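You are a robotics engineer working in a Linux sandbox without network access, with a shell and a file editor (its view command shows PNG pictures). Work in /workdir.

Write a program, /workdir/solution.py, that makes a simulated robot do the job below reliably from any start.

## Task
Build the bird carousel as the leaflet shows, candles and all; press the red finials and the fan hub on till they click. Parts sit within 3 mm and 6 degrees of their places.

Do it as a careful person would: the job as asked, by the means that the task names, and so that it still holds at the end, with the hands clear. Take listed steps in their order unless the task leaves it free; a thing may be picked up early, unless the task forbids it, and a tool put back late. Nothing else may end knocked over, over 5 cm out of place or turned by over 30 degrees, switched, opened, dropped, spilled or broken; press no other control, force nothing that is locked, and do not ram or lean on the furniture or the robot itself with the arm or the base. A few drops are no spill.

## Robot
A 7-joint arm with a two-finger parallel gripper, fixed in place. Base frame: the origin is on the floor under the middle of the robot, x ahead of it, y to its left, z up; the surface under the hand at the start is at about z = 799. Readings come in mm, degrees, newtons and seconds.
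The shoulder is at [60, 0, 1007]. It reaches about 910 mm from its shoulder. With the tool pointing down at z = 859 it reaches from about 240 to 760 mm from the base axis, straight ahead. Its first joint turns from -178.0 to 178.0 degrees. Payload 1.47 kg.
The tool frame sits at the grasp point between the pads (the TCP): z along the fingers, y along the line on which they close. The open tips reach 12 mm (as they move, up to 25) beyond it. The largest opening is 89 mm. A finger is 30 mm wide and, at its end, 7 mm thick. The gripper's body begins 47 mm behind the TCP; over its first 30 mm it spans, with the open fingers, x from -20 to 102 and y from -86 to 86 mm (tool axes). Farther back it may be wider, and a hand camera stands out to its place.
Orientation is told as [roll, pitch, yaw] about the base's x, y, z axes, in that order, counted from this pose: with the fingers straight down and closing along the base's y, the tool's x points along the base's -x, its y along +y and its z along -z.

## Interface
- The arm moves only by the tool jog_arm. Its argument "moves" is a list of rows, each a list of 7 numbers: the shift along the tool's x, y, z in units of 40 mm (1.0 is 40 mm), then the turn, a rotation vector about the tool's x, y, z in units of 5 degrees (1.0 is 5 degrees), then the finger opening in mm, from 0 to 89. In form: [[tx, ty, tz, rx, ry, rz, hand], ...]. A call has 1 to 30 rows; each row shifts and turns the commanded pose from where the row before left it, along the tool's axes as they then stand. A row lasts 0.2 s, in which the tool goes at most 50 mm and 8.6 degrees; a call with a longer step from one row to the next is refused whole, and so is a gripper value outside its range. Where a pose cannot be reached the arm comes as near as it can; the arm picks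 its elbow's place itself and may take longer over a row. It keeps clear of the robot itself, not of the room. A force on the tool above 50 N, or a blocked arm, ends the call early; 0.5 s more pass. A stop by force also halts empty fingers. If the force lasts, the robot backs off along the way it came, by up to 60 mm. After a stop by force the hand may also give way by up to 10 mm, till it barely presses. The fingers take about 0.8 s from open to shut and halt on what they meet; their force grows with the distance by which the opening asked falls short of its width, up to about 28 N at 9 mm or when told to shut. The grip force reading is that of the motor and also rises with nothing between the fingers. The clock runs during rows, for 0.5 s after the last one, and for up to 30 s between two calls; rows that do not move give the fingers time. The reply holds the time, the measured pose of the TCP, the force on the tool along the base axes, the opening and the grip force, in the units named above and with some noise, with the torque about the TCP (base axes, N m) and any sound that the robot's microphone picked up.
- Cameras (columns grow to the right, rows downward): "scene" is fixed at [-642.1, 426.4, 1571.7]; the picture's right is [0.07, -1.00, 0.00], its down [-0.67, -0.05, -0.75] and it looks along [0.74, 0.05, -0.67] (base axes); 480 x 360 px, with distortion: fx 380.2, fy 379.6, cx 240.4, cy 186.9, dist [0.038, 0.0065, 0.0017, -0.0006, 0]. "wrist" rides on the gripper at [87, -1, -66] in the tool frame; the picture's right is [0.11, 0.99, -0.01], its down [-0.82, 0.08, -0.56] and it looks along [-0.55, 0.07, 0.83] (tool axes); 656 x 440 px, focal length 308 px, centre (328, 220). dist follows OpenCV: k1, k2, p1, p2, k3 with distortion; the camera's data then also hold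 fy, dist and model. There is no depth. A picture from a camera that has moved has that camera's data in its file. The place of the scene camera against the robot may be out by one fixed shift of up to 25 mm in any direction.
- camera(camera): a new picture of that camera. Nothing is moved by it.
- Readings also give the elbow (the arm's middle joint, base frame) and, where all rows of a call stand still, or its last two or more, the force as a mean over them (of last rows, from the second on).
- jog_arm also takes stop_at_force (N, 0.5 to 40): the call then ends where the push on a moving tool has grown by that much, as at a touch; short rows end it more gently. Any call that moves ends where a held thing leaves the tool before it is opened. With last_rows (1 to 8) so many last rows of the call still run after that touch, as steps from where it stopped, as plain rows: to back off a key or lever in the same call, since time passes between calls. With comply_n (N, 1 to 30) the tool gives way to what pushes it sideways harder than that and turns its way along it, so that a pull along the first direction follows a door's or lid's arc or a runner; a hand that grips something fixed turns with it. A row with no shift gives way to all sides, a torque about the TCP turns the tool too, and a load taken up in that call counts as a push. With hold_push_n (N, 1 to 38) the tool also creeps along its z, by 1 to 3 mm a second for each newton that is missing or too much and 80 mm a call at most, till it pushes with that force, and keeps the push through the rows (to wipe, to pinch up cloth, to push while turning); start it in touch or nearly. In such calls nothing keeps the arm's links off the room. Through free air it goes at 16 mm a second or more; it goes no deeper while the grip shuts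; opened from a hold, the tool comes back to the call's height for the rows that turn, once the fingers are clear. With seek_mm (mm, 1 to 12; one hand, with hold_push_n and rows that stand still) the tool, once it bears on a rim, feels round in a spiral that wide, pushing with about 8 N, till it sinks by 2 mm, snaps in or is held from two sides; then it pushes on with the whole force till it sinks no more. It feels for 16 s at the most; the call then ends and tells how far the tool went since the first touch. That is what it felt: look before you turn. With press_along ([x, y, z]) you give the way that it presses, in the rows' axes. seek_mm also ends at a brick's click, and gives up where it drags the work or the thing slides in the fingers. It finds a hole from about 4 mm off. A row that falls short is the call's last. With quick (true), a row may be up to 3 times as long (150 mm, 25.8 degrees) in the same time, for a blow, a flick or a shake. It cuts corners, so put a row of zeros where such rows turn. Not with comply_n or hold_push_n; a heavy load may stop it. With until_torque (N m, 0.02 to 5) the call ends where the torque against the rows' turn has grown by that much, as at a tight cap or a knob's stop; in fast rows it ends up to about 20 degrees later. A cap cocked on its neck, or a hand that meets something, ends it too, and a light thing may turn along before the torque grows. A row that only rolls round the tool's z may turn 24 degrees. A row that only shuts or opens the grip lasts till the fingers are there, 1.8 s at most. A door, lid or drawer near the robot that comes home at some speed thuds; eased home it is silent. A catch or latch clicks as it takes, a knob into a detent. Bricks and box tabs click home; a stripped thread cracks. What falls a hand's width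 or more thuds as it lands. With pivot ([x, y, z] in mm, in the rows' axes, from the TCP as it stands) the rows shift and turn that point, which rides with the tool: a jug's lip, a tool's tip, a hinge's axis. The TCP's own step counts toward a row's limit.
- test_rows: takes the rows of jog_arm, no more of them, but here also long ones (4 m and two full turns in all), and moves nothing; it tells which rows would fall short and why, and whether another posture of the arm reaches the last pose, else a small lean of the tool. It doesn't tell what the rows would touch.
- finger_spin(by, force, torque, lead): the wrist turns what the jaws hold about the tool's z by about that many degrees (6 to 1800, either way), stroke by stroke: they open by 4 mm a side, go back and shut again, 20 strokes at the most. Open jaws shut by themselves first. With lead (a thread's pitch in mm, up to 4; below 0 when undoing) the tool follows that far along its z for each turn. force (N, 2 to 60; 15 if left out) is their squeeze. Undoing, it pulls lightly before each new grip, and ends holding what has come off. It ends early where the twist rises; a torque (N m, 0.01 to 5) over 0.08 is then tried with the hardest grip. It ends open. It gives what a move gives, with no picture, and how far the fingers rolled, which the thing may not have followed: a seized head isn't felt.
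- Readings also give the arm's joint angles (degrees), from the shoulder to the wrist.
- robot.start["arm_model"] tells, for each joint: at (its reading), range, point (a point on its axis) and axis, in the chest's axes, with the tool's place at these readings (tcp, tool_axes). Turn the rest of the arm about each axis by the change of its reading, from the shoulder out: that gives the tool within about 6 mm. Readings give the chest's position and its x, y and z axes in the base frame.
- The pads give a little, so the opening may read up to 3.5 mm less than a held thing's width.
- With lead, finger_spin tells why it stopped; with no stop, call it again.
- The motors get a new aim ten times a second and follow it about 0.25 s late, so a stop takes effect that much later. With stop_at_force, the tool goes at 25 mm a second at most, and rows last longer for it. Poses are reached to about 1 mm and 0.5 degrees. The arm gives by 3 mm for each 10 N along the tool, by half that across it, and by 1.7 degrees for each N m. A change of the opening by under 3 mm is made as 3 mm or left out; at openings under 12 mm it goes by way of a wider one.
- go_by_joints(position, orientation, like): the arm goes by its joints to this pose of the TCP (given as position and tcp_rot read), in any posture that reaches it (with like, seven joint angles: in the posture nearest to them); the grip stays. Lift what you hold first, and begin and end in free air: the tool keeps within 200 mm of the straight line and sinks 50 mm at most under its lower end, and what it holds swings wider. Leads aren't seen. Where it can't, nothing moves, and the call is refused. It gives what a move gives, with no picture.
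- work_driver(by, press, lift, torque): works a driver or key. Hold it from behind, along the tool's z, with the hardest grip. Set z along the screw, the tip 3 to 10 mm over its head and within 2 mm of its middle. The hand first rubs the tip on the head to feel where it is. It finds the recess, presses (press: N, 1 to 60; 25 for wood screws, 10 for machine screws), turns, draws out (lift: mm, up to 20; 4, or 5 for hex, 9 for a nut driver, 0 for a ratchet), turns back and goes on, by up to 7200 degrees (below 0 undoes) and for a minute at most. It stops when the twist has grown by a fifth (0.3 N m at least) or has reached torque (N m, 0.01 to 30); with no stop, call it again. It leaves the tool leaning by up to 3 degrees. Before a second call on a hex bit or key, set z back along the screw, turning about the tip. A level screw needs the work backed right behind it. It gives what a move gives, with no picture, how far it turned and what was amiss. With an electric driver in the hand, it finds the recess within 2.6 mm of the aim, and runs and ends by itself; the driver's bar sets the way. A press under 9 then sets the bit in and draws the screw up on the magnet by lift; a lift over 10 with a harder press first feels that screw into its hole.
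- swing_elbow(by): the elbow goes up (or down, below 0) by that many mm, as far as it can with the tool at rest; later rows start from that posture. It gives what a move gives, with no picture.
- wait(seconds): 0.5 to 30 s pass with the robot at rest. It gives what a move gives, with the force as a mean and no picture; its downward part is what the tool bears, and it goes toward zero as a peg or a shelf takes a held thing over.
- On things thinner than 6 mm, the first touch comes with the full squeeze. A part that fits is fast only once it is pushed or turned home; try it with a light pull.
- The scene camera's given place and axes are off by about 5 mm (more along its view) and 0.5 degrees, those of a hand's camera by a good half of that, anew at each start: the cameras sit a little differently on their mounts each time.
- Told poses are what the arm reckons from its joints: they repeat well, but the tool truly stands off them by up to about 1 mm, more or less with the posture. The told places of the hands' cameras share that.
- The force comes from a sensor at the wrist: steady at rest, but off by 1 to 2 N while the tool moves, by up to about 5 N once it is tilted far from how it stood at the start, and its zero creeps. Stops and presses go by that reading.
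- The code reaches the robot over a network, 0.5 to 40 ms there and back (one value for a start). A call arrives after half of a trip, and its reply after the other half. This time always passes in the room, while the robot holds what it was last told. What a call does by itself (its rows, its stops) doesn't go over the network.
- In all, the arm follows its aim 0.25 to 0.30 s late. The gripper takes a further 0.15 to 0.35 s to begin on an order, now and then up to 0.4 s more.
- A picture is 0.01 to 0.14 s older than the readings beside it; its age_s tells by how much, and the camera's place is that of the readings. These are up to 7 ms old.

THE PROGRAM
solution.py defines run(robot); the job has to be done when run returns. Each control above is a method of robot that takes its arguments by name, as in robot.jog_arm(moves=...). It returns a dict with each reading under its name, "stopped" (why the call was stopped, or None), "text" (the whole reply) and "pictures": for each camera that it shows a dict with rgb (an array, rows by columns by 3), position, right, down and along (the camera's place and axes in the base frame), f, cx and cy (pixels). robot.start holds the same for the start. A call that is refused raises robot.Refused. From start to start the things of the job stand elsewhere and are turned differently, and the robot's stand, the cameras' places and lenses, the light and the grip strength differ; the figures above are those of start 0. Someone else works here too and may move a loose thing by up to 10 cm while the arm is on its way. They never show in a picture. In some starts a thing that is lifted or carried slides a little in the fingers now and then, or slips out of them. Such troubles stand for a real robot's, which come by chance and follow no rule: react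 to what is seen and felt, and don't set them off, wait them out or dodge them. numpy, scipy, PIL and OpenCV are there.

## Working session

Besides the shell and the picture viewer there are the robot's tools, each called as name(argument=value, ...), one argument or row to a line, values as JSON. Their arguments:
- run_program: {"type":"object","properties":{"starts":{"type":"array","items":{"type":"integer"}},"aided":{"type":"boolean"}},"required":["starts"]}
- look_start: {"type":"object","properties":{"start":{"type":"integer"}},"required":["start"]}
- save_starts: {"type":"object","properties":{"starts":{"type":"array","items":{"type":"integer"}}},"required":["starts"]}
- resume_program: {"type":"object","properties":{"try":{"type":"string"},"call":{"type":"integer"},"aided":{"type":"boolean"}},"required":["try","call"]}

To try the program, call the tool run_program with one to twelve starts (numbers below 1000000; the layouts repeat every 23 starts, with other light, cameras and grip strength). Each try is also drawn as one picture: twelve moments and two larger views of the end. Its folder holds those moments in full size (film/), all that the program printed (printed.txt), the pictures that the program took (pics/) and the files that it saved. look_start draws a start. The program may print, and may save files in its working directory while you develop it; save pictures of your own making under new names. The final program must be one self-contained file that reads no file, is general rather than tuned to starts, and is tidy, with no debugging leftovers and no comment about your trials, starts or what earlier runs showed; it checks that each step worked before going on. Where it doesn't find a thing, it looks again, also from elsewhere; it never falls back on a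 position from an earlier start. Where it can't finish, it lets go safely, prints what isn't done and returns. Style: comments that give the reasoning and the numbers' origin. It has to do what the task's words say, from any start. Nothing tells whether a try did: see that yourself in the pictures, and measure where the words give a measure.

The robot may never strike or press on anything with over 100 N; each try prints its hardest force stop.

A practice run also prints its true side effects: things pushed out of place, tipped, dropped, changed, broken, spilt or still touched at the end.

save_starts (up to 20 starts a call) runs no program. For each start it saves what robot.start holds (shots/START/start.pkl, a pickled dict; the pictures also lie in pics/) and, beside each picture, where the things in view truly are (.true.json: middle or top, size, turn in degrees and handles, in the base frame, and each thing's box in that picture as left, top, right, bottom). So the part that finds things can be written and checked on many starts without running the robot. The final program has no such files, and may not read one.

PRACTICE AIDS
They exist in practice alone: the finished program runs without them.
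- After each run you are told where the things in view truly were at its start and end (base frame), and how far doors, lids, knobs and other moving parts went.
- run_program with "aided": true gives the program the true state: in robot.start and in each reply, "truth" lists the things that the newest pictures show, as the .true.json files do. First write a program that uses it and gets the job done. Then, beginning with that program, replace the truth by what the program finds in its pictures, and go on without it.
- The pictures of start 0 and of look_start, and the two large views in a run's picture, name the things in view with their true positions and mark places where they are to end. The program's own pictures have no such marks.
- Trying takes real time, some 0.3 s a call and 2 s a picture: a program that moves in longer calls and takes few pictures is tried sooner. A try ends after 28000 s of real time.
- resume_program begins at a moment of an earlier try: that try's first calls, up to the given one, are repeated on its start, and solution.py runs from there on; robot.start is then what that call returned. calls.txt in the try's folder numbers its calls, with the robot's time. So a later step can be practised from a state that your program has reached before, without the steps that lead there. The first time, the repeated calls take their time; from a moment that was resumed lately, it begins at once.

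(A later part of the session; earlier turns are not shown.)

View /workdir/runs/003_start9/pics/000_scene.png

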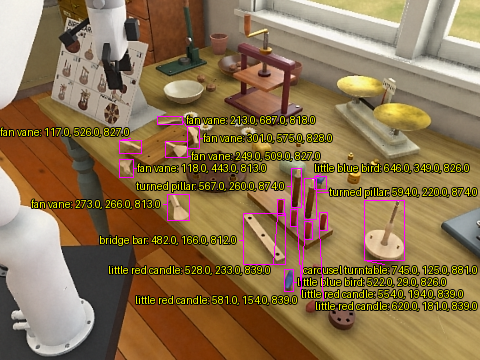

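```bash
cd /workdir; python3 -c "
import cv2,numpy as np
for k in range(2):
    ims=[cv2.imread(f'shots/{i%23}/pics/000_wrist.png') for i in range(k*9,k*9+9)]
    cv2.imwrite(f'tmp/m{k}.png',np.vstack([np.hstack(ims[r*3:r*3+3]) for r in range(3)]))
"; cat shots/*/pics/*.true.json | grep -o '"name": "[^"]*"' | sort | uniq -c
cat > tmp/tab2.py <<'E'
import json,pickle,numpy as np,collections
by=collections.defaultdict(list)
for s in range(23):
    th={}
    for c in ('scene','wrist'):
        for t in json.load(open(f'shots/{s}/pics/000_{c}.true.json'))['things']:
            th[(t['name'],tuple(t['centre']))]=t
    for k,t in th.items(): by[t['name']].append((s,t))
for n,l in by.items():
    print('==',n)
    for s,t in l:
        if n in('turned pillar','little red candle') and t['tilt']==0: continue
        if n=='fan vane' and t['tilt']==0: continue
        print('  ',s,t['centre'],t['size'],t['yaw'],t['tilt'],t['foot_top_z'],{k:v for k,v in t.items() if k not in('name','centre','size','yaw','tilt','foot_top_z','box')} or '')
E
python3 tmp/tab2.py | sed 's/\.0//g'
```

```text
     46 "name": "bridge bar"
     46 "name": "carousel turntable"
    274 "name": "fan vane"
     92 "name": "little blue bird"
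    184 "name": "little red candle"
      2 "name": "red finial"
     92 "name": "turned pillar"
== carousel turntable
   0 [662, 262, 869] [78, 78, 141] 67 0 [799, 940] 
   1 [671, 99, 889] [91, 91, 163] 132 0 [807, 971] 
   2 [433, 293, 878] [81, 81, 146] 84 0 [805, 951] 
   3 [521, 258, 894] [90, 90, 163] 28 0 [812, 975] 
   4 [742, 261, 890] [90, 90, 162] -107 0 [809, 971] 
   5 [699, 160, 877] [91, 91, 164] 146 0 [795, 958] 
   6 [646, 202, 875] [84, 84, 151] -6 0 [799, 950] 
   7 [424, 158, 873] [78, 78, 141] -133 22 [791, 955] 
   8 [494, 278, 889] [83, 83, 149] 86 0 [814, 963] 
   9 [745, 125, 881] [83, 83, 149] -122 0 [806, 956] 
   10 [489, 256, 882] [81, 81, 145] -93 0 [810, 955] 
   11 [572, 349, 868] [79, 79, 143] 53 0 [797, 940] 
   12 [356, 261, 876] [86, 86, 155] -87 0 [798, 953] 
   13 [487, 207, 883] [84, 84, 152] 29 0 [807, 959] 
   14 [673, -17, 881] [86, 86, 154] -92 0 [804, 958] 
   15 [464, 354, 877] [79, 79, 142] -43 0 [806, 948] 
   16 [469, 150, 894] [88, 88, 159] 9 0 [814, 973] 
   17 [607, 321, 872] [84, 84, 151] -53 0 [796, 947] 
   18 [634, 277, 877] [86, 86, 155] -47 0 [799, 955] 
   19 [474, 241, 870] [78, 78, 141] 114 0 [800, 941] 
   20 [525, 112, 872] [83, 83, 149] -18 0 [797, 946] 
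   21 [343, 320, 873] [81, 81, 145] -84 0 [801, 946] 
   22 [437, -20, 876] [78, 78, 140] 126 0 [806, 946] 
== little blue bird
   0 [595, 49, 817] [40, 16, 36] 48 0 [799, 835] 
   0 [497, -47, 817] [40, 16, 36] -32 0 [799, 835] 
   1 [293, 238, 828] [47, 18, 42] 157 0 [807, 849] 
   1 [620, 288, 828] [47, 18, 42] 114 0 [807, 849] 
   2 [535, -19, 819] [42, 16, 38] 148 0 [800, 838] 
   2 [708, 286, 819] [42, 16, 38] 33 0 [800, 838] 
   3 [391, 440, 828] [47, 18, 42] 158 0 [807, 849] 
   3 [582, -1, 828] [47, 18, 42] -20 0 [807, 849] 
   4 [668, 39, 830] [47, 18, 42] 119 0 [809, 851] 
   4 [588, 318, 830] [47, 18, 42] 80 0 [809, 851] 
   5 [378, 539, 816] [47, 18, 42] -150 0 [795, 837] 
   5 [671, 14, 816] [47, 18, 42] 6 0 [795, 837] 
   6 [336, 375, 819] [43, 17, 39] -134 0 [800, 838] 
   6 [620, 26, 819] [43, 17, 39] -65 0 [800, 838] 
   7 [615, 214, 825] [40, 16, 36] 180 0 [807, 844] 
   7 [721, 77, 825] [40, 16, 36] -140 0 [807, 844] 
   8 [714, 113, 828] [43, 17, 38] -156 0 [809, 847] 
   8 [349, 477, 828] [43, 17, 38] -144 0 [809, 847] 
   9 [646, 349, 826] [43, 17, 38] -143 0 [806, 845] 
   9 [522, 29, 826] [43, 17, 38] 70 0 [806, 845] 
   10 [737, 298, 824] [42, 16, 37] 147 0 [805, 843] 
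   10 [656, 46, 824] [42, 16, 37] 170 0 [805, 843] 
   11 [677, 405, 811] [41, 16, 37] -173 0 [792, 829] 
   11 [564, 90, 811] [41, 16, 37] -110 0 [792, 829] 
   12 [565, 133, 813] [44, 17, 40] -22 0 [793, 833] 
   12 [519, 341, 813] [44, 17, 40] -141 0 [793, 833] 
   13 [600, 262, 821] [44, 17, 39] 167 0 [802, 841] 
   13 [591, -98, 821] [44, 17, 39] 58 0 [802, 841] 
   14 [516, 154, 824] [44, 17, 40] -93 0 [804, 843] 
   14 [559, 387, 824] [44, 17, 40] 157 0 [804, 843] 
   15 [425, 450, 820] [41, 16, 37] 110 0 [801, 838] 
   15 [679, 228, 820] [41, 16, 37] 59 0 [801, 838] 
   16 [451, 14, 829] [46, 18, 41] 104 0 [809, 850] 
   16 [694, 186, 829] [46, 18, 41] -107 0 [809, 850] 
   17 [452, 80, 816] [43, 17, 39] 141 0 [796, 835] 
   17 [333, 445, 816] [43, 17, 39] -39 0 [796, 835] 
   18 [603, -16, 819] [45, 17, 40] 111 0 [799, 839] 
   18 [511, 5, 819] [45, 17, 40] 162 0 [799, 839] 
   19 [720, 124, 813] [40, 16, 36] 174 0 [795, 832] 
   19 [508, 351, 813] [40, 16, 36] -104 0 [795, 832] 
   20 [591, -100, 811] [43, 17, 38] 131 0 [792, 831] 
   20 [480, 293, 811] [43, 17, 38] 165 0 [792, 831] 
   21 [73, 346, 815] [42, 16, 37] 129 0 [796, 833] 
   21 [385, 128, 815] [42, 16, 37] -172 0 [796, 833] 
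   22 [573, 38, 824] [40, 16, 36] 97 0 [806, 842] 
   22 [554, -67, 824] [40, 16, 36] 119 0 [806, 842] 
== turned pillar
== bridge bar
   0 [371, 41, 804] [147, 21, 10] -43 0 [799, 809] 
   1 [438, 103, 813] [171, 24, 12] -43 0 [807, 819] 
   2 [362, 197, 805] [153, 21, 11] -76 0 [800, 811] 
   3 [424, 148, 813] [170, 24, 12] -92 0 [807, 819] 
   4 [469, 131, 815] [170, 24, 12] -76 0 [809, 821] 
   5 [503, 214, 801] [171, 24, 12] -30 0 [795, 807] 
   6 [363, 59, 805] [158, 22, 11] -45 0 [800, 810] 
   7 [451, 47, 812] [147, 21, 10] 124 0 [807, 818] 
   8 [318, 158, 815] [156, 22, 11] -56 0 [809, 820] 
   9 [482, 166, 812] [156, 22, 11] -64 0 [806, 817] 
   10 [453, 151, 810] [152, 21, 11] 126 0 [805, 816] 
   11 [425, 197, 797] [149, 21, 10] 125 0 [792, 803] 
   12 [289, 107, 799] [162, 23, 11] -46 0 [793, 804] 
   13 [515, -10, 807] [159, 22, 11] 126 0 [802, 813] 
   14 [456, 119, 809] [161, 22, 11] -54 0 [804, 815] 
   15 [354, 213, 806] [149, 21, 10] -42 0 [801, 812] 
   16 [631, -127, 815] [166, 23, 12] 53 0 [809, 820] 
   17 [348, 143, 802] [158, 22, 11] -50 0 [796, 807] 
   18 [716, 57, 805] [163, 23, 11] 51 0 [799, 811] 
   19 [478, 67, 801] [147, 20, 10] -41 0 [795, 806] 
   20 [446, 37, 798] [156, 22, 11] 114 0 [792, 803] 
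   21 [517, 62, 801] [152, 21, 11] -32 0 [796, 807] 
   22 [318, 72, 811] [147, 20, 10] -21 0 [806, 816] 
== fan vane
   0 [77, 362, 814] [77, 33, 28] 0 27 [792, 836] 
   0 [223, 432, 805] [77, 33, 28] 61 37 [777, 833] 
   1 [30, 494, 814] [89, 38, 33] 96 37 [781, 847] 
   1 [403, 482, 819] [89, 38, 33] 121 79 [791, 847] 
   2 [24, 579, 810] [80, 34, 29] -137 130 [788, 833] 
   3 [229, 264, 814] [89, 38, 33] -64 37 [781, 846] 
   4 [22, 423, 825] [89, 38, 33] -22 28 [801, 850] 
   4 [129, 594, 816] [89, 38, 33] 15 37 [783, 848] 
   4 [255, 591, 821] [89, 38, 33] 125 168 [802, 841] 
   4 [334, 477, 816] [89, 38, 33] 126 37 [783, 848] 
   5 [48, 503, 812] [89, 38, 33] -25 24 [788, 836] 
   5 [183, 427, 807] [89, 38, 33] 58 168 [787, 827] 
   6 [-4, 327, 806] [82, 35, 30] -56 37 [775, 836] 
   6 [64, 530, 810] [82, 35, 30] -156 79 [785, 836] 
   7 [90, 318, 813] [77, 33, 28] 119 37 [785, 842] 
   7 [273, 460, 813] [77, 33, 28] 53 37 [785, 842] 
   8 [1, 521, 818] [81, 35, 30] -84 59 [794, 841] 
   8 [85, 421, 815] [81, 35, 30] -46 37 [785, 845] 
   8 [233, 510, 815] [81, 35, 30] -176 37 [785, 845] 
   8 [138, 326, 815] [81, 35, 30] 113 37 [785, 845] 
   9 [273, 266, 813] [82, 35, 30] -66 37 [783, 843] 
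   9 [213, 687, 818] [82, 35, 30] -170 168 [799, 836] 
   9 [301, 575, 828] [82, 35, 30] 103 12 [804, 852] 
   9 [118, 443, 813] [82, 35, 30] 107 37 [783, 843] 
   10 [61, 524, 816] [79, 34, 29] -53 79 [791, 840] 
   10 [441, 478, 811] [79, 34, 29] 144 37 [782, 840] 
   10 [181, 450, 814] [79, 34, 29] 34 63 [792, 837] 
   10 [309, 538, 811] [79, 34, 29] -146 37 [782, 840] 
   11 [56, 519, 798] [78, 33, 29] 101 37 [770, 827] 
   11 [473, 472, 798] [78, 33, 29] -40 37 [770, 827] 
   11 [167, 646, 807] [78, 33, 29] -111 24 [786, 828] 
   12 [21, 366, 805] [84, 36, 31] 51 168 [786, 824] 
   12 [119, 570, 805] [84, 36, 31] 129 8 [783, 826] 
   14 [256, 343, 810] [84, 36, 31] -63 37 [779, 841] 
   14 [319, 546, 820] [84, 36, 31] 91 29 [796, 844] 
   15 [175, 667, 818] [78, 33, 29] 175 20 [791, 846] 
   15 [144, 468, 819] [78, 33, 29] 3 22 [791, 846] 
   15 [280, 602, 807] [78, 33, 29] -115 37 [779, 836] 
   16 [104, 320, 816] [87, 37, 32] -63 35 [784, 848] 
   16 [196, 536, 816] [87, 37, 32] 33 37 [784, 848] 
   17 [-42, 457, 803] [82, 35, 30] 64 37 [772, 833] 
   17 [108, 306, 803] [82, 35, 30] -49 37 [772, 833] 
   17 [259, 513, 803] [82, 35, 30] -44 37 [772, 833] 
   18 [324, 534, 806] [85, 36, 31] -151 37 [775, 837] 
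   19 [183, 307, 801] [77, 33, 28] 104 37 [773, 830] 
   19 [101, 406, 801] [77, 33, 28] 116 37 [773, 830] 
   19 [394, 445, 801] [77, 33, 28] -67 37 [773, 830] 
   20 [279, 506, 799] [81, 35, 30] -41 44 [771, 828] 
   20 [214, 305, 814] [81, 35, 30] 0 6 [797, 830] 
   21 [147, 505, 802] [79, 34, 29] -147 37 [773, 831] 
   21 [270, 491, 802] [79, 34, 29] 106 37 [773, 831] 
== little red candle
== red finial
   7 [687, 179, 816] [18, 18, 21] -45 90 [807, 825] 
```

View /workdir/tmp/m0.png

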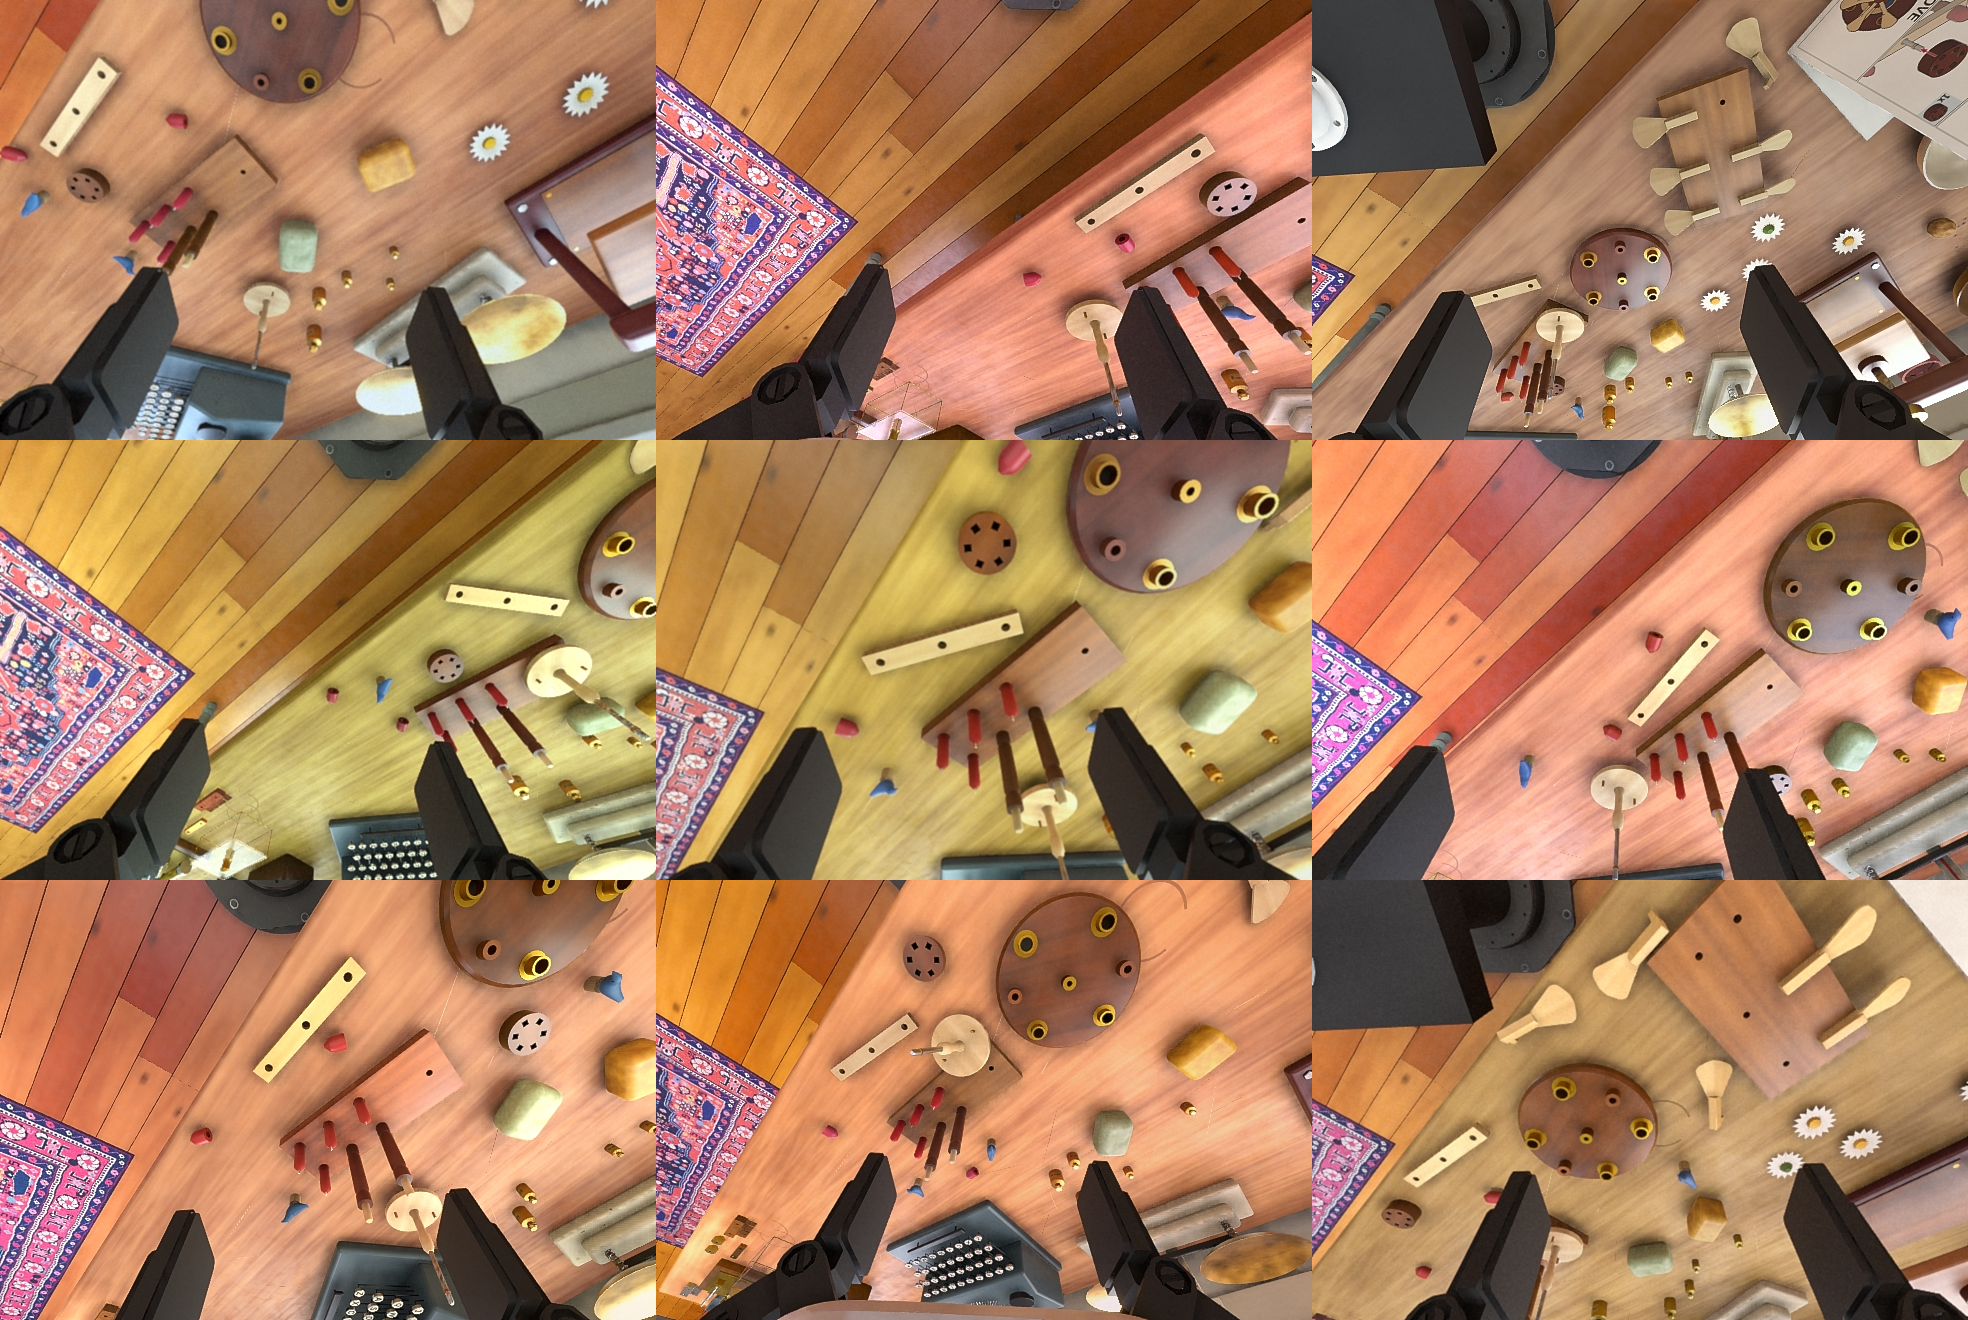

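```bash
cd /workdir; mkdir -p dev; cat > dev/lib0.py <<'E'
import numpy as np, cv2
from scipy.spatial.transform import Rotation as Rot
R0=np.diag([-1.,1,-1])
def unit(v):
    v=np.asarray(v,float); return v/np.linalg.norm(v)
def rpy2R(a): return Rot.from_euler('xyz',a,degrees=True).as_matrix()@R0
def R2rpy(R): return Rot.from_matrix(R@R0).as_euler('xyz',degrees=True)
def rot(ax,deg): return Rot.from_rotvec(unit(ax)*np.radians(deg)).as_matrix()
def ray(p,u,v):
    d=np.array(p['right'])*(u-p['cx'])/p['f']+np.array(p['down'])*(v-p['cy'])/p.get('fy',p['f'])+np.array(p['along'])
    return unit(d)
def hit(p,u,v,z):
    d=ray(p,u,v); o=np.array(p['position']); return o+d*(z-o[2])/d[2]
class Arm:
    def __init__(s,robot):
        s.r=robot; s.take(robot.start); s.hand=89
        w=robot.start['pictures'].get('wrist') if robot.start.get('pictures') else None
        if w is None: w=robot.camera(camera='wrist')['pictures']['wrist']
        s.cR=s.R.T@np.column_stack([w['right'],w['down'],w['along']]); s.cp=s.R.T@(np.array(w['position'])-s.p)
    def take(s,d):
        s.d=d; s.p=np.array(d['position'],float); s.R=rpy2R(d['tcp_rot']); return d
    def rows(s,p,R,hand,step=45,turn=8):
        rv=Rot.from_matrix(s.R.T@R).as_rotvec(degrees=True)
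        n=max(1,int(np.ceil(max(np.linalg.norm(p-s.p)/step,np.linalg.norm(rv)/turn))))
        out=[];Rc=s.R
        for i in range(n):
            out.append([*(Rc.T@(p-s.p)/n/40),*(rv/n/5),hand]); Rc=Rc@Rot.from_rotvec(rv/n,degrees=True).as_matrix()
        return [[float(x) for x in r] for r in out]
    def move(s,p=None,R=None,hand=None,step=45,turn=8,**kw):
        p=s.p if p is None else np.array(p,float); R=s.R if R is None else R
        if hand is not None: s.hand=hand
        rows=s.rows(p,R,s.hand,step,turn)
        for i in range(0,len(rows),30):
            d=s.take(s.r.jog_arm(moves=rows[i:i+30],**kw))
            if d['stopped']: print('STOP',d['stopped']); break
        return d
    def campose(s,eye,at,down):
        z=unit(np.array(at,float)-eye); x=unit(np.cross(down,z)); y=np.cross(z,x)
        R=np.column_stack([x,y,z])@s.cR.T
        R=Rot.from_matrix(R).as_matrix()
        return np.array(eye)-R@s.cp,R
    def pic(s): 
        d=s.r.camera(camera='wrist'); return d['pictures']['wrist']
E
python3 - <<'E'
import sys; sys.path.insert(0,'dev')
from lib0 import *
import json
p=json.load(open('shots/0/pics/000_scene.json'))
for n,u,v in [('lf br',227,259),('lf b',84,359),('base',308,186),('hub',378,148),('fin',343,165)]:
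    print(n,hit(p,u,v,803))
p=json.load(open('shots/0/pics/000_wrist.json'))
for n,u,v in [('base',280,20),('hub',88,186),('fin',177,121),('fin',13,154)]:
    print(n,hit(p,u,v,810))
E
```

```text
lf br [-57.66774745 501.59478719 803.        ]
lf b [-326.36073328  764.4308325   803.        ]
base [233.59722085 282.6723998  803.        ]
hub [447.93817442  31.57534311 803.        ]
fin [344.86396478 163.24305343 803.        ]
base [261.17082969 274.68196192 810.        ]
hub [475.78416469  23.871503   810.        ]
fin [375.1990725  155.62536164 810.        ]
fin [438.6818333  -54.44214874 810.        ]
```

```bash
cd /workdir; cat dev/lib0.py > solution.py; cat >> solution.py <<'E'
def run(robot):
    a=Arm(robot)
    print(robot.start.get('truth'))
    a.move([100,450,1200],rot([0,0,1],45)@R0)
    print(a.d['text']); print(a.d.keys(), a.d.get('pictures',{}).keys())
    n=unit([-0.7,-0.71,0.45]); t=unit([0.71,-0.7,0]); up=np.cross(n,t)
    if up[2]<0: up=-up
    c=np.array([-110,680,930.])
    a.move([-150,450,1200],rot([0,0,1],45)@R0)
    for k,(du,dv,dist) in enumerate([(0,0,330),(-110,50,200),(0,50,200),(120,50,200),(120,-40,200),(0,-40,200),(-110,-40,200)]):
        at=c+t*du+up*dv
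        p,R=a.campose(at+n*dist,at,up)
        a.move(p,R); print(k,p,a.p,a.d['joint angles'],a.d['time'])
        a.pic()
    print(robot.test_rows(moves=[[0,0,20,0,0,0,89]]))
    d=robot.camera(camera='scene'); print({k:v for k,v in d.items() if k!='pictures'})
E
```

```text
(no output)
```

run_program(
  starts=[0],
  aided=true,
)

```text
start 0: the program ran to its end; ended at 15 s after 18 calls; force stops 0; side effects: none; picture: runs/004_start0/film.png
truly, at the start (base frame, mm): carousel turntable middle [662.0, 262.0, 869.0], turned 67.0 degrees; little blue bird middle [595.0, 49.0, 817.0], turned 48.0 degrees; little blue bird middle [497.0, -47.0, 817.0], turned -32.0 degrees; turned pillar middle [495.0, 187.0, 863.0], turned -178.0 degrees; turned pillar middle [525.0, 154.0, 863.0], turned -35.0 degrees; bridge bar middle [371.0, 41.0, 804.0], turned -43.0 degrees; fan vane middle [22.0, 454.0, 819.0], turned 138.0 degrees; fan vane middle [67.0, 504.0, 819.0], turned 138.0 degrees; fan vane middle [112.0, 554.0, 819.0], turned 138.0 degrees; fan vane middle [77.0, 362.0, 814.0], turned 0.0 degrees; fan vane middle [146.0, 434.0, 819.0], turned -42.0 degrees; fan vane middle [223.0, 432.0, 805.0], turned 61.0 degrees; little red candle middle [462.0, 158.0, 830.0], turned -119.0 degrees; little red candle middle [492.0, 124.0, 830.0], turned 21.0 degrees; little red candle middle [521.0, 91.0, 830.0], turned 58.0 degrees; little red candle middle [555.0, 120.0, 830.0], turned 87.0 degrees
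truly, at the end (base frame, mm): carousel turntable middle [662.0, 262.0, 869.0], turned 67.0 degrees; little blue bird middle [595.0, 49.0, 817.0], turned 48.0 degrees; little blue bird middle [497.0, -47.0, 817.0], turned -32.0 degrees; turned pillar middle [495.0, 187.0, 863.0], turned -178.0 degrees; turned pillar middle [525.0, 154.0, 863.0], turned -35.0 degrees; fan vane middle [22.0, 454.0, 819.0], turned 138.0 degrees; fan vane middle [67.0, 504.0, 819.0], turned 138.0 degrees; fan vane middle [112.0, 554.0, 819.0], turned 138.0 degrees; fan vane middle [77.0, 362.0, 814.0], turned 0.0 degrees; little red candle middle [462.0, 158.0, 830.0], turned -119.0 degrees; little red candle middle [492.0, 124.0, 830.0], turned 21.0 degrees; little red candle middle [521.0, 91.0, 830.0], turned 58.0 degrees; little red candle middle [555.0, 120.0, 830.0], turned 87.0 degrees; red finial middle [370.0, 154.0, 808.0], turned -136.0 degrees; fan hub middle [471.0, 24.0, 807.0], turned -149.0 degrees; carousel leaflet middle [-121.0, 698.0, 925.0], turned -42.0 degrees
 'red finial', 'centre': [370.0, 154.0, 808.0], 'size': [18.0, 18.0, 21.0], 'yaw': -136.0, 'tilt': 90, 'foot_top_z': [799.0, 817.0]}], 'pictures': {}}
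{'stopped': None, 'text': 'taken', 'taken': '', 'truth': [{'name': 'carousel turntable', 'centre': [662.0, 262.0, 869.0], 'size': [78.0, 78.0, 141.0], 'yaw': 67.0, 'tilt': 0, 'foot_top_z': [799.0, 940.0]}, {'name': 'little blue bird', 'centre': [595.0, 49.0, 817.0], 'size': [40.0, 16.0, 36.0], 'yaw': 48.0, 'tilt': 0, 'foot_top_z': [799.0, 835.0]}, {'name': 'little blue bird', 'centre': [497.0, -47.0, 817.0], 'size': [40.0, 16.0, 36.0], 'yaw': -32.0, 'tilt': 0, 'foot_top_z': [799.0, 835.0]}, {'name': 'turned pillar', 'centre': [495.0, 187.0, 863.0], 'size': [15.0, 15.0, 118.0], 'yaw': -178.0, 'tilt': 0, 'foot_top_z': [804.0, 922.0]}, {'name': 'turned pillar', 'centre': [525.0, 154.0, 863.0], 'size': [15.0, 15.0, 118.0], 'yaw': -35.0, 'tilt': 0, 'foot_top_z': [804.0, 922.0]}, {'name': 'fan vane', 'centre': [22.0, 454.0, 819.0], 'size': [77.0, 33.0, 28.0], 'yaw': 138.0, 'tilt': 0, 'foot_top_z': [805.0, 833.0]}, {'name': 'fan vane', 'centre': [67.0, 504.0, 819.0], 'size': [77.0, 33.0, 28.0], 'yaw': 138.0, 'tilt': 0, 'foot_top_z': [805.0, 833.0]}, {'name': 'fan vane', 'centre': [112.0, 554.0, 819.0], 'size': [77.0, 33.0, 28.0], 'yaw': 138.0, 'tilt': 0, 'foot_top_z': [805.0, 833.0]}, {'name': 'fan vane', 'centre': [77.0, 362.0, 814.0], 'size': [77.0, 33.0, 28.0], 'yaw': 0.0, 'tilt': 27, 'foot_top_z': [792.0, 836.0]}, {'name': 'little red candle', 'centre': [462.0, 158.0, 830.0], 'size': [12.0, 12.0, 54.0], 'yaw': -119.0, 'tilt': 0, 'foot_top_z': [803.0, 857.0]}, {'name': 'little red candle', 'centre': [492.0, 124.0, 830.0], 'size': [12.0, 12.0, 54.0], 'yaw': 21.0, 'tilt': 0, 'foot_top_z': [803.0, 857.0]}, {'name': 'little red candle', 'centre': [521.0, 91.0, 830.0], 'size': [12.0, 12.0, 54.0], 'yaw': 58.0, 'tilt': 0, 'foot_top_z': [803.0, 857.0]}, {'name': 'little red candle',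 'centre': [555.0, 120.0, 830.0], 'size': [12.0, 12.0, 54.0], 'yaw': 87.0, 'tilt': 0, 'foot_top_z': [803.0, 857.0]}, {'name': 'red finial', 'centre': [370.0, 154.0, 808.0], 'size': [18.0, 18.0, 21.0], 'yaw': -136.0, 'tilt': 90, 'foot_top_z': [799.0, 817.0]}, {'name': 'fan hub', 'centre': [471.0, 24.0, 807.0], 'size': [44.0, 45.0, 17.0], 'yaw': -149.0, 'tilt': 0, 'foot_top_z': [799.0, 816.0]}, {'name': 'carousel leaflet', 'centre': [-121.0, 698.0, 925.0], 'size': [399.0, 183.0, 252.0], 'yaw': -42.0, 'tilt': 0, 'foot_top_z': [799.0, 1051.0]}]}
```

```bash
cd /workdir; ls runs/004_start0 runs/004_start0/pics; cut -c1-600 runs/004_start0/printed.txt; cat runs/004_start0/calls.txt | cut -c1-200; cat > dev/mont.py <<'E'
import sys,cv2,numpy as np,argparse
ap=argparse.ArgumentParser(); ap.add_argument('files',nargs='+'); ap.add_argument('-c',type=int,default=2); ap.add_argument('-s',type=float,default=1); ap.add_argument('-o',default='tmp/m.png'); ap.add_argument('-r',action='store_true'); ap.add_argument('--crop',default=None)
a=ap.parse_args()
ims=[]
for f in a.files:
    im=cv2.imread(f)
    if a.crop:
        x0,y0,x1,y1=map(int,a.crop.split(',')); im=im[y0:y1,x0:x1]
    if a.r: im=im[::-1,::-1]
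    im=cv2.resize(np.ascontiguousarray(im),None,fx=a.s,fy=a.s,interpolation=cv2.INTER_CUBIC if a.s>1 else cv2.INTER_AREA)
    t=f.replace('runs/','').replace('/pics','').replace('.png','')
    cv2.putText(im,t,(3,12),0,0.4,(0,0,0),3); cv2.putText(im,t,(3,12),0,0.4,(255,255,255),1)
    ims.append(im)
H=max(i.shape[0] for i in ims);W=max(i.shape[1] for i in ims)
ims=[np.pad(i,((0,H-i.shape[0]),(0,W-i.shape[1]),(0,0))) for i in ims]
while len(ims)%a.c: ims.append(ims[0]*0)
cv2.imwrite(a.o,np.vstack([np.hstack(ims[i:i+a.c]) for i in range(0,len(ims),a.c)]))
E
python3 dev/mont.py -r -s 1.5 -c 2 $(ls runs/004_start0/pics/*wrist.png | tail -6)
```

```text
runs/004_start0:
calls.txt
film
film.png
pics
printed.txt
solution.py

runs/004_start0/pics:
000_scene.json
000_scene.png
000_wrist.json
000_wrist.png
005_wrist.json
005_wrist.png
007_wrist.json
007_wrist.png
009_wrist.json
009_wrist.png
012_wrist.json
012_wrist.png
014_wrist.json
014_wrist.png
016_wrist.json
016_wrist.png
018_wrist.json
018_wrist.png
020_scene.json
020_scene.png
[{'name': 'carousel turntable', 'centre': [662.0, 262.0, 869.0], 'size': [78.0, 78.0, 141.0], 'yaw': 67.0, 'tilt': 0, 'foot_top_z': [799.0, 940.0]}, {'name': 'little blue bird', 'centre': [595.0, 49.0, 817.0], 'size': [40.0, 16.0, 36.0], 'yaw': 48.0, 'tilt': 0, 'foot_top_z': [799.0, 835.0]}, {'name': 'little blue bird', 'centre': [497.0, -47.0, 817.0], 'size': [40.0, 16.0, 36.0], 'yaw': -32.0, 'tilt': 0, 'foot_top_z': [799.0, 835.0]}, {'name': 'turned pillar', 'centre': [495.0, 187.0, 863.0], 'size': [15.0, 15.0, 118.0], 'yaw': -178.0, 'tilt': 0, 'foot_top_z': [804.0, 922.0]}, {'name': 'turned
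time: 2.0
position: [99.1, 449.7, 1200.0]
tcp_rot: [-0.2, -0.2, 44.8]
ft_force: [0.2, 0.0, -0.3]
torque: [0.0, 0.04, 0.0]
finger_gap: 88.8
finger_force: 0.1
joint angles: [63.4, 0.8, 22.1, 77.1, -0.6, 102.0, -139.4]
elbow: [65.8, 56.1, 1299.1]
joints allow a turn about the tool's z of: [310.0, -30.0]
chest position: [0.0, 0.0, 1006.9]
chest axes: [[1.0, 0.0, 0.0], [0.0, 1.0, -0.0001], [0.0, 0.0001, 1.0]]
dict_keys(['stopped', 'text', 'time', 'position', 'tcp_rot', 'ft_force', 'torque', 'finger_gap', 'finger_force', 'joint angles', 'elbow', "joints allow a turn about the tool's z of", 'chest position', 'chest axes', 'truth', 'pictures']) dict_keys([])
0 [-237.54464716  535.24469827 1054.33357732] [-236.6  536.6 1055.9] [98.5, 30.8, 47.2, 74.7, -53.5, 89.8, -72.9] 5.8
1 [-218.24608488  711.49755422 1046.42811942] [-224.5  645.3 1048.5] [107.7, 60.1, 66.4, 33.3, -87.3, 103.6, -87.7] 7.7
2 [-139.91466534  634.26939411 1046.42811942] [-142.5  635.1 1046.9] [79.4, 50.7, 75.6, 66.4, -80.6, 97.8, -80.5] 9.5
3 [ -54.46220767  550.02049218 1046.42811942] [ -52.3  550.  1046.2] [42.7, 41.5, 95.5, 100.5, -72.8, 91.2, -74.7] 11.5
4 [-80.45563383 523.65573136 964.39616721] [-80.8 524.3 964.2] [45.4, 43.8, 90.9, 110.5, -76.0, 86.5, -63.5] 12.7
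5 [-165.9080915   607.90463329  964.39616721] [-166.2  607.3  965. ] [76.0, 52.6, 74.5, 80.3, -81.0, 92.4, -69.1] 13.9
6 [-244.23951104  685.1327934   964.39616721] [-236.   675.8  964.6] [111.4, 69.2, 62.2, 26.6, -88.1, 96.1, -87.8] 15.2
{'stopped': None, 'text': 'would fall short: row 1 (row 1: the arm is stretched; short by 637.0 mm and 0.0 degrees; no clear posture reaches the last pose from here)', 'would fall short': 'row 1 (row 1: the arm is stretched; short by 637.0 mm and 0.0 degrees; no clear posture reaches the last pose from here)', 'truth': [{'name': 'carousel turntable', 'centre': [662.0, 262.0, 869.0], 'size': [78.0, 78.0, 141.0], 'yaw': 67.0, 'tilt': 0, 'foot_top_z': [799.0, 940.0]}, {'name': 'little blue bird', 'centre': [595.0, 49.0, 817.0], 'size': [40.0, 16.0, 36.0], 'yaw': 48.0, 'tilt': 0, 'foot_top_z': [79
{'stopped': None, 'text': 'taken', 'taken': '', 'truth': [{'name': 'carousel turntable', 'centre': [662.0, 262.0, 869.0], 'size': [78.0, 78.0, 141.0], 'yaw': 67.0, 'tilt': 0, 'foot_top_z': [799.0, 940.0]}, {'name': 'little blue bird', 'centre': [595.0, 49.0, 817.0], 'size': [40.0, 16.0, 36.0], 'yaw': 48.0, 'tilt': 0, 'foot_top_z': [799.0, 835.0]}, {'name': 'little blue bird', 'centre': [497.0, -47.0, 817.0], 'size': [40.0, 16.0, 36.0], 'yaw': -32.0, 'tilt': 0, 'foot_top_z': [799.0, 835.0]}, {'name': 'turned pillar', 'centre': [495.0, 187.0, 863.0], 'size': [15.0, 15.0, 118.0], 'yaw': -178.0, '
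1 2.0 s jog_arm
2 3.9 s jog_arm
3 5.8 s jog_arm
4 5.8 s camera
5 7.7 s jog_arm
6 7.7 s camera
7 9.5 s jog_arm
8 9.5 s camera
9 11.5 s jog_arm
10 11.5 s camera
11 12.7 s jog_arm
12 12.7 s camera
13 13.9 s jog_arm
14 13.9 s camera
15 15.2 s jog_arm
16 15.2 s camera
17 15.2 s test_rows
18 15.2 s camera
```

View /workdir/tmp/m.png

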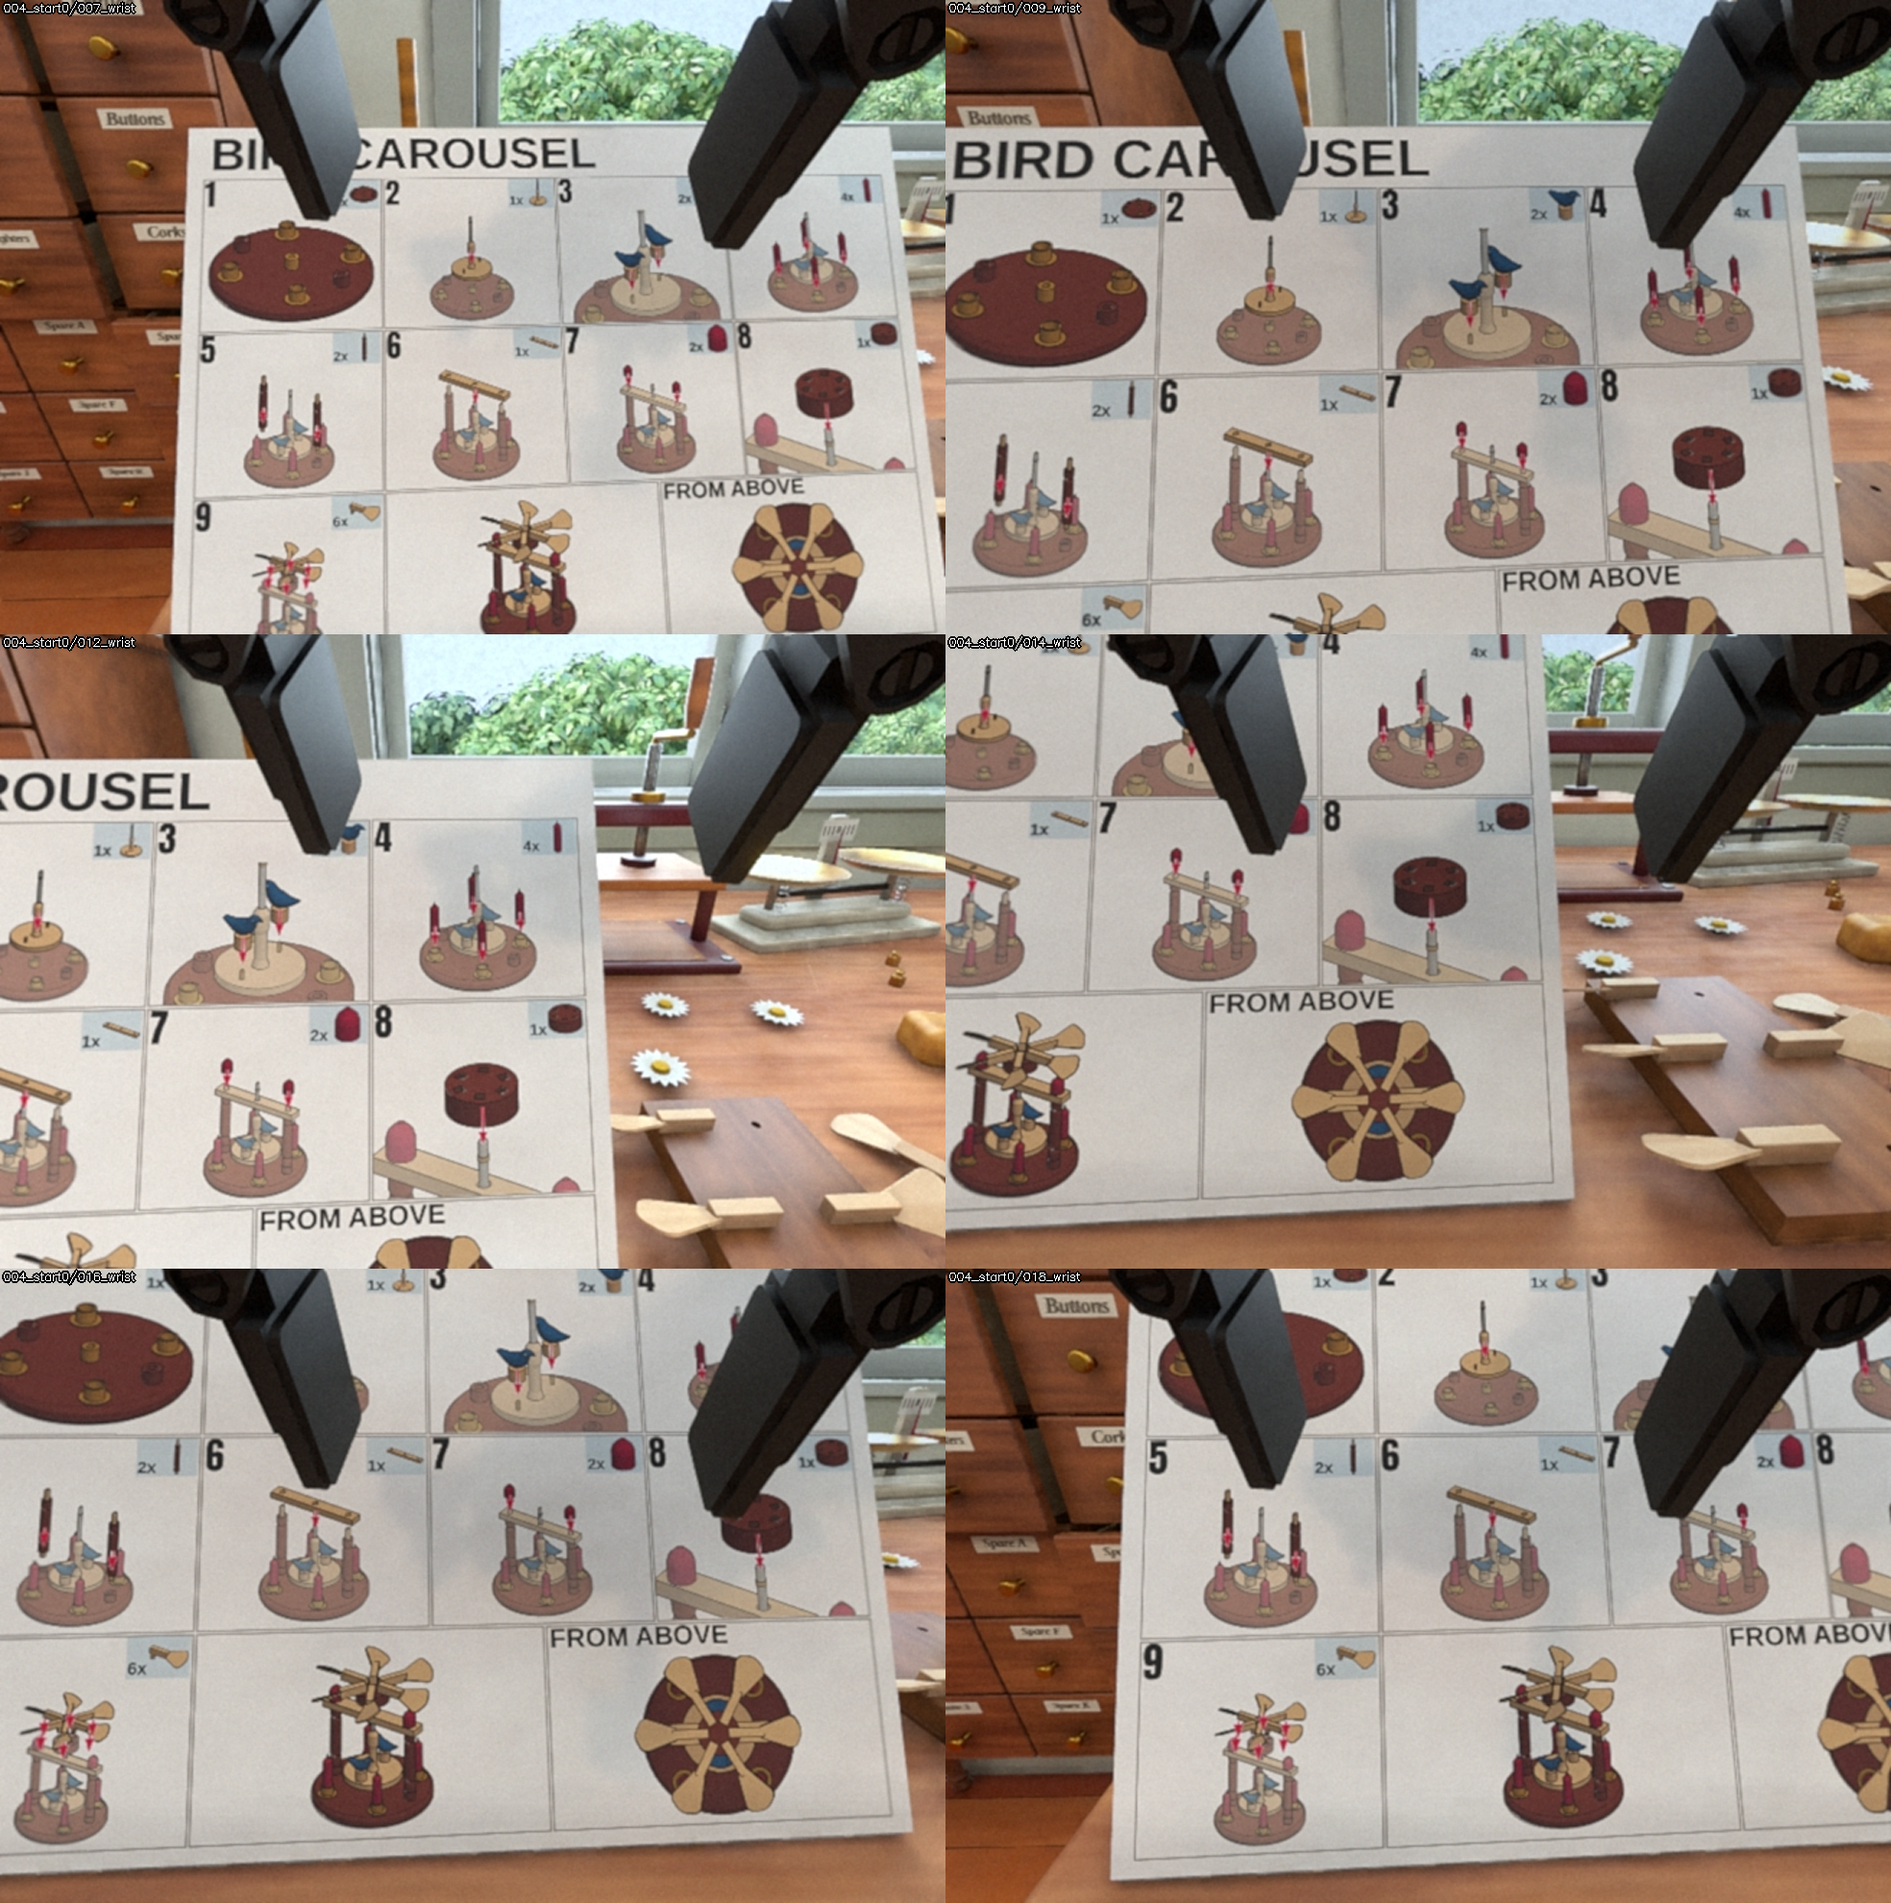

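```bash
cd /workdir; cat dev/lib0.py > solution.py; cat >> solution.py <<'E'
def run(robot):
    a=Arm(robot)
    a.move([100,450,1200],rot([0,0,1],45)@R0)
    n=unit([-0.669,-0.743,0.38]); t=unit([0.743,-0.669,0]); up=np.cross(n,t)
    if up[2]<0: up=-up
    c=np.array([-150,665,925.])
    a.move([-150,450,1200],rot([0,0,1],45)@R0)
    for k,(du,dv,dist) in enumerate([(40,60,135),(0,-60,135),(120,-40,135)]):
        at=c+t*du+up*dv
        p,R=a.campose(at+n*dist,at,up)
        a.move(p,R); print(k,p,a.p,a.d['joint angles'],a.d['time'])
        a.pic()
    a.move([-50,450,1100],rot([0,0,1],45)@R0)
    def view(at,az,el,dist,zsafe=1000):
        at=np.array(at,float)
        d=np.array([np.cos(np.radians(az))*np.cos(np.radians(el)),np.sin(np.radians(az))*np.cos(np.radians(el)),-np.sin(np.radians(el))])
        h=np.array([np.cos(np.radians(az)),np.sin(np.radians(az)),0])
        p,R=a.campose(at-d*dist,at,h+[0,0,1])
        if a.p[2]<zsafe: a.move([*a.p[:2],zsafe])
        try:
            a.take(robot.go_by_joints(position=[float(p[0]),float(p[1]),float(max(zsafe+30,p[2]))],orientation=[float(x) for x in R2rpy(R)]))
        except robot.Refused as e:
            print('refused',e); return
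        a.move(p,R)
        d=robot.camera(camera='wrist')
        print(at,az,el,p.round(),a.p,a.d['joint angles'],a.d['time'],[x for x in d['truth'] if np.linalg.norm(np.array(x['centre'])-at)<40])
    view([22,454,819],48,90,130)
    view([22,454,819],48,35,150)
    view([146,434,819],138,35,150)
    view([77,362,814],48,90,130)
    view([77,362,814],90,35,150)
    view([223,432,805],60,90,130)
    view([223,432,805],150,40,150)
    view([223,432,805],-30,40,150)
    view([223,432,805],60,40,150)
    view([261,275,810],0,90,190)
    view([261,275,810],45,40,190)
    view([370,154,808],-46,45,140)
    view([370,154,808],44,80,150)
    view([439,-54,808],0,45,140)
    view([439,-54,808],90,45,140)
    view([497,-47,817],58,30,150)
    view([497,-47,817],-32,35,150)
    view([497,-47,817],58,90,135)
    view([471,24,807],30,90,135)
    view([371,41,807],47,90,150)
    view([500,150,870],47,30,210)
    view([662,262,860],0,40,190,1050)
    view([662,262,820],90,55,230,1050)
    view([662,262,920],20,40,150,1050)
E
```

```text
(no output)
```

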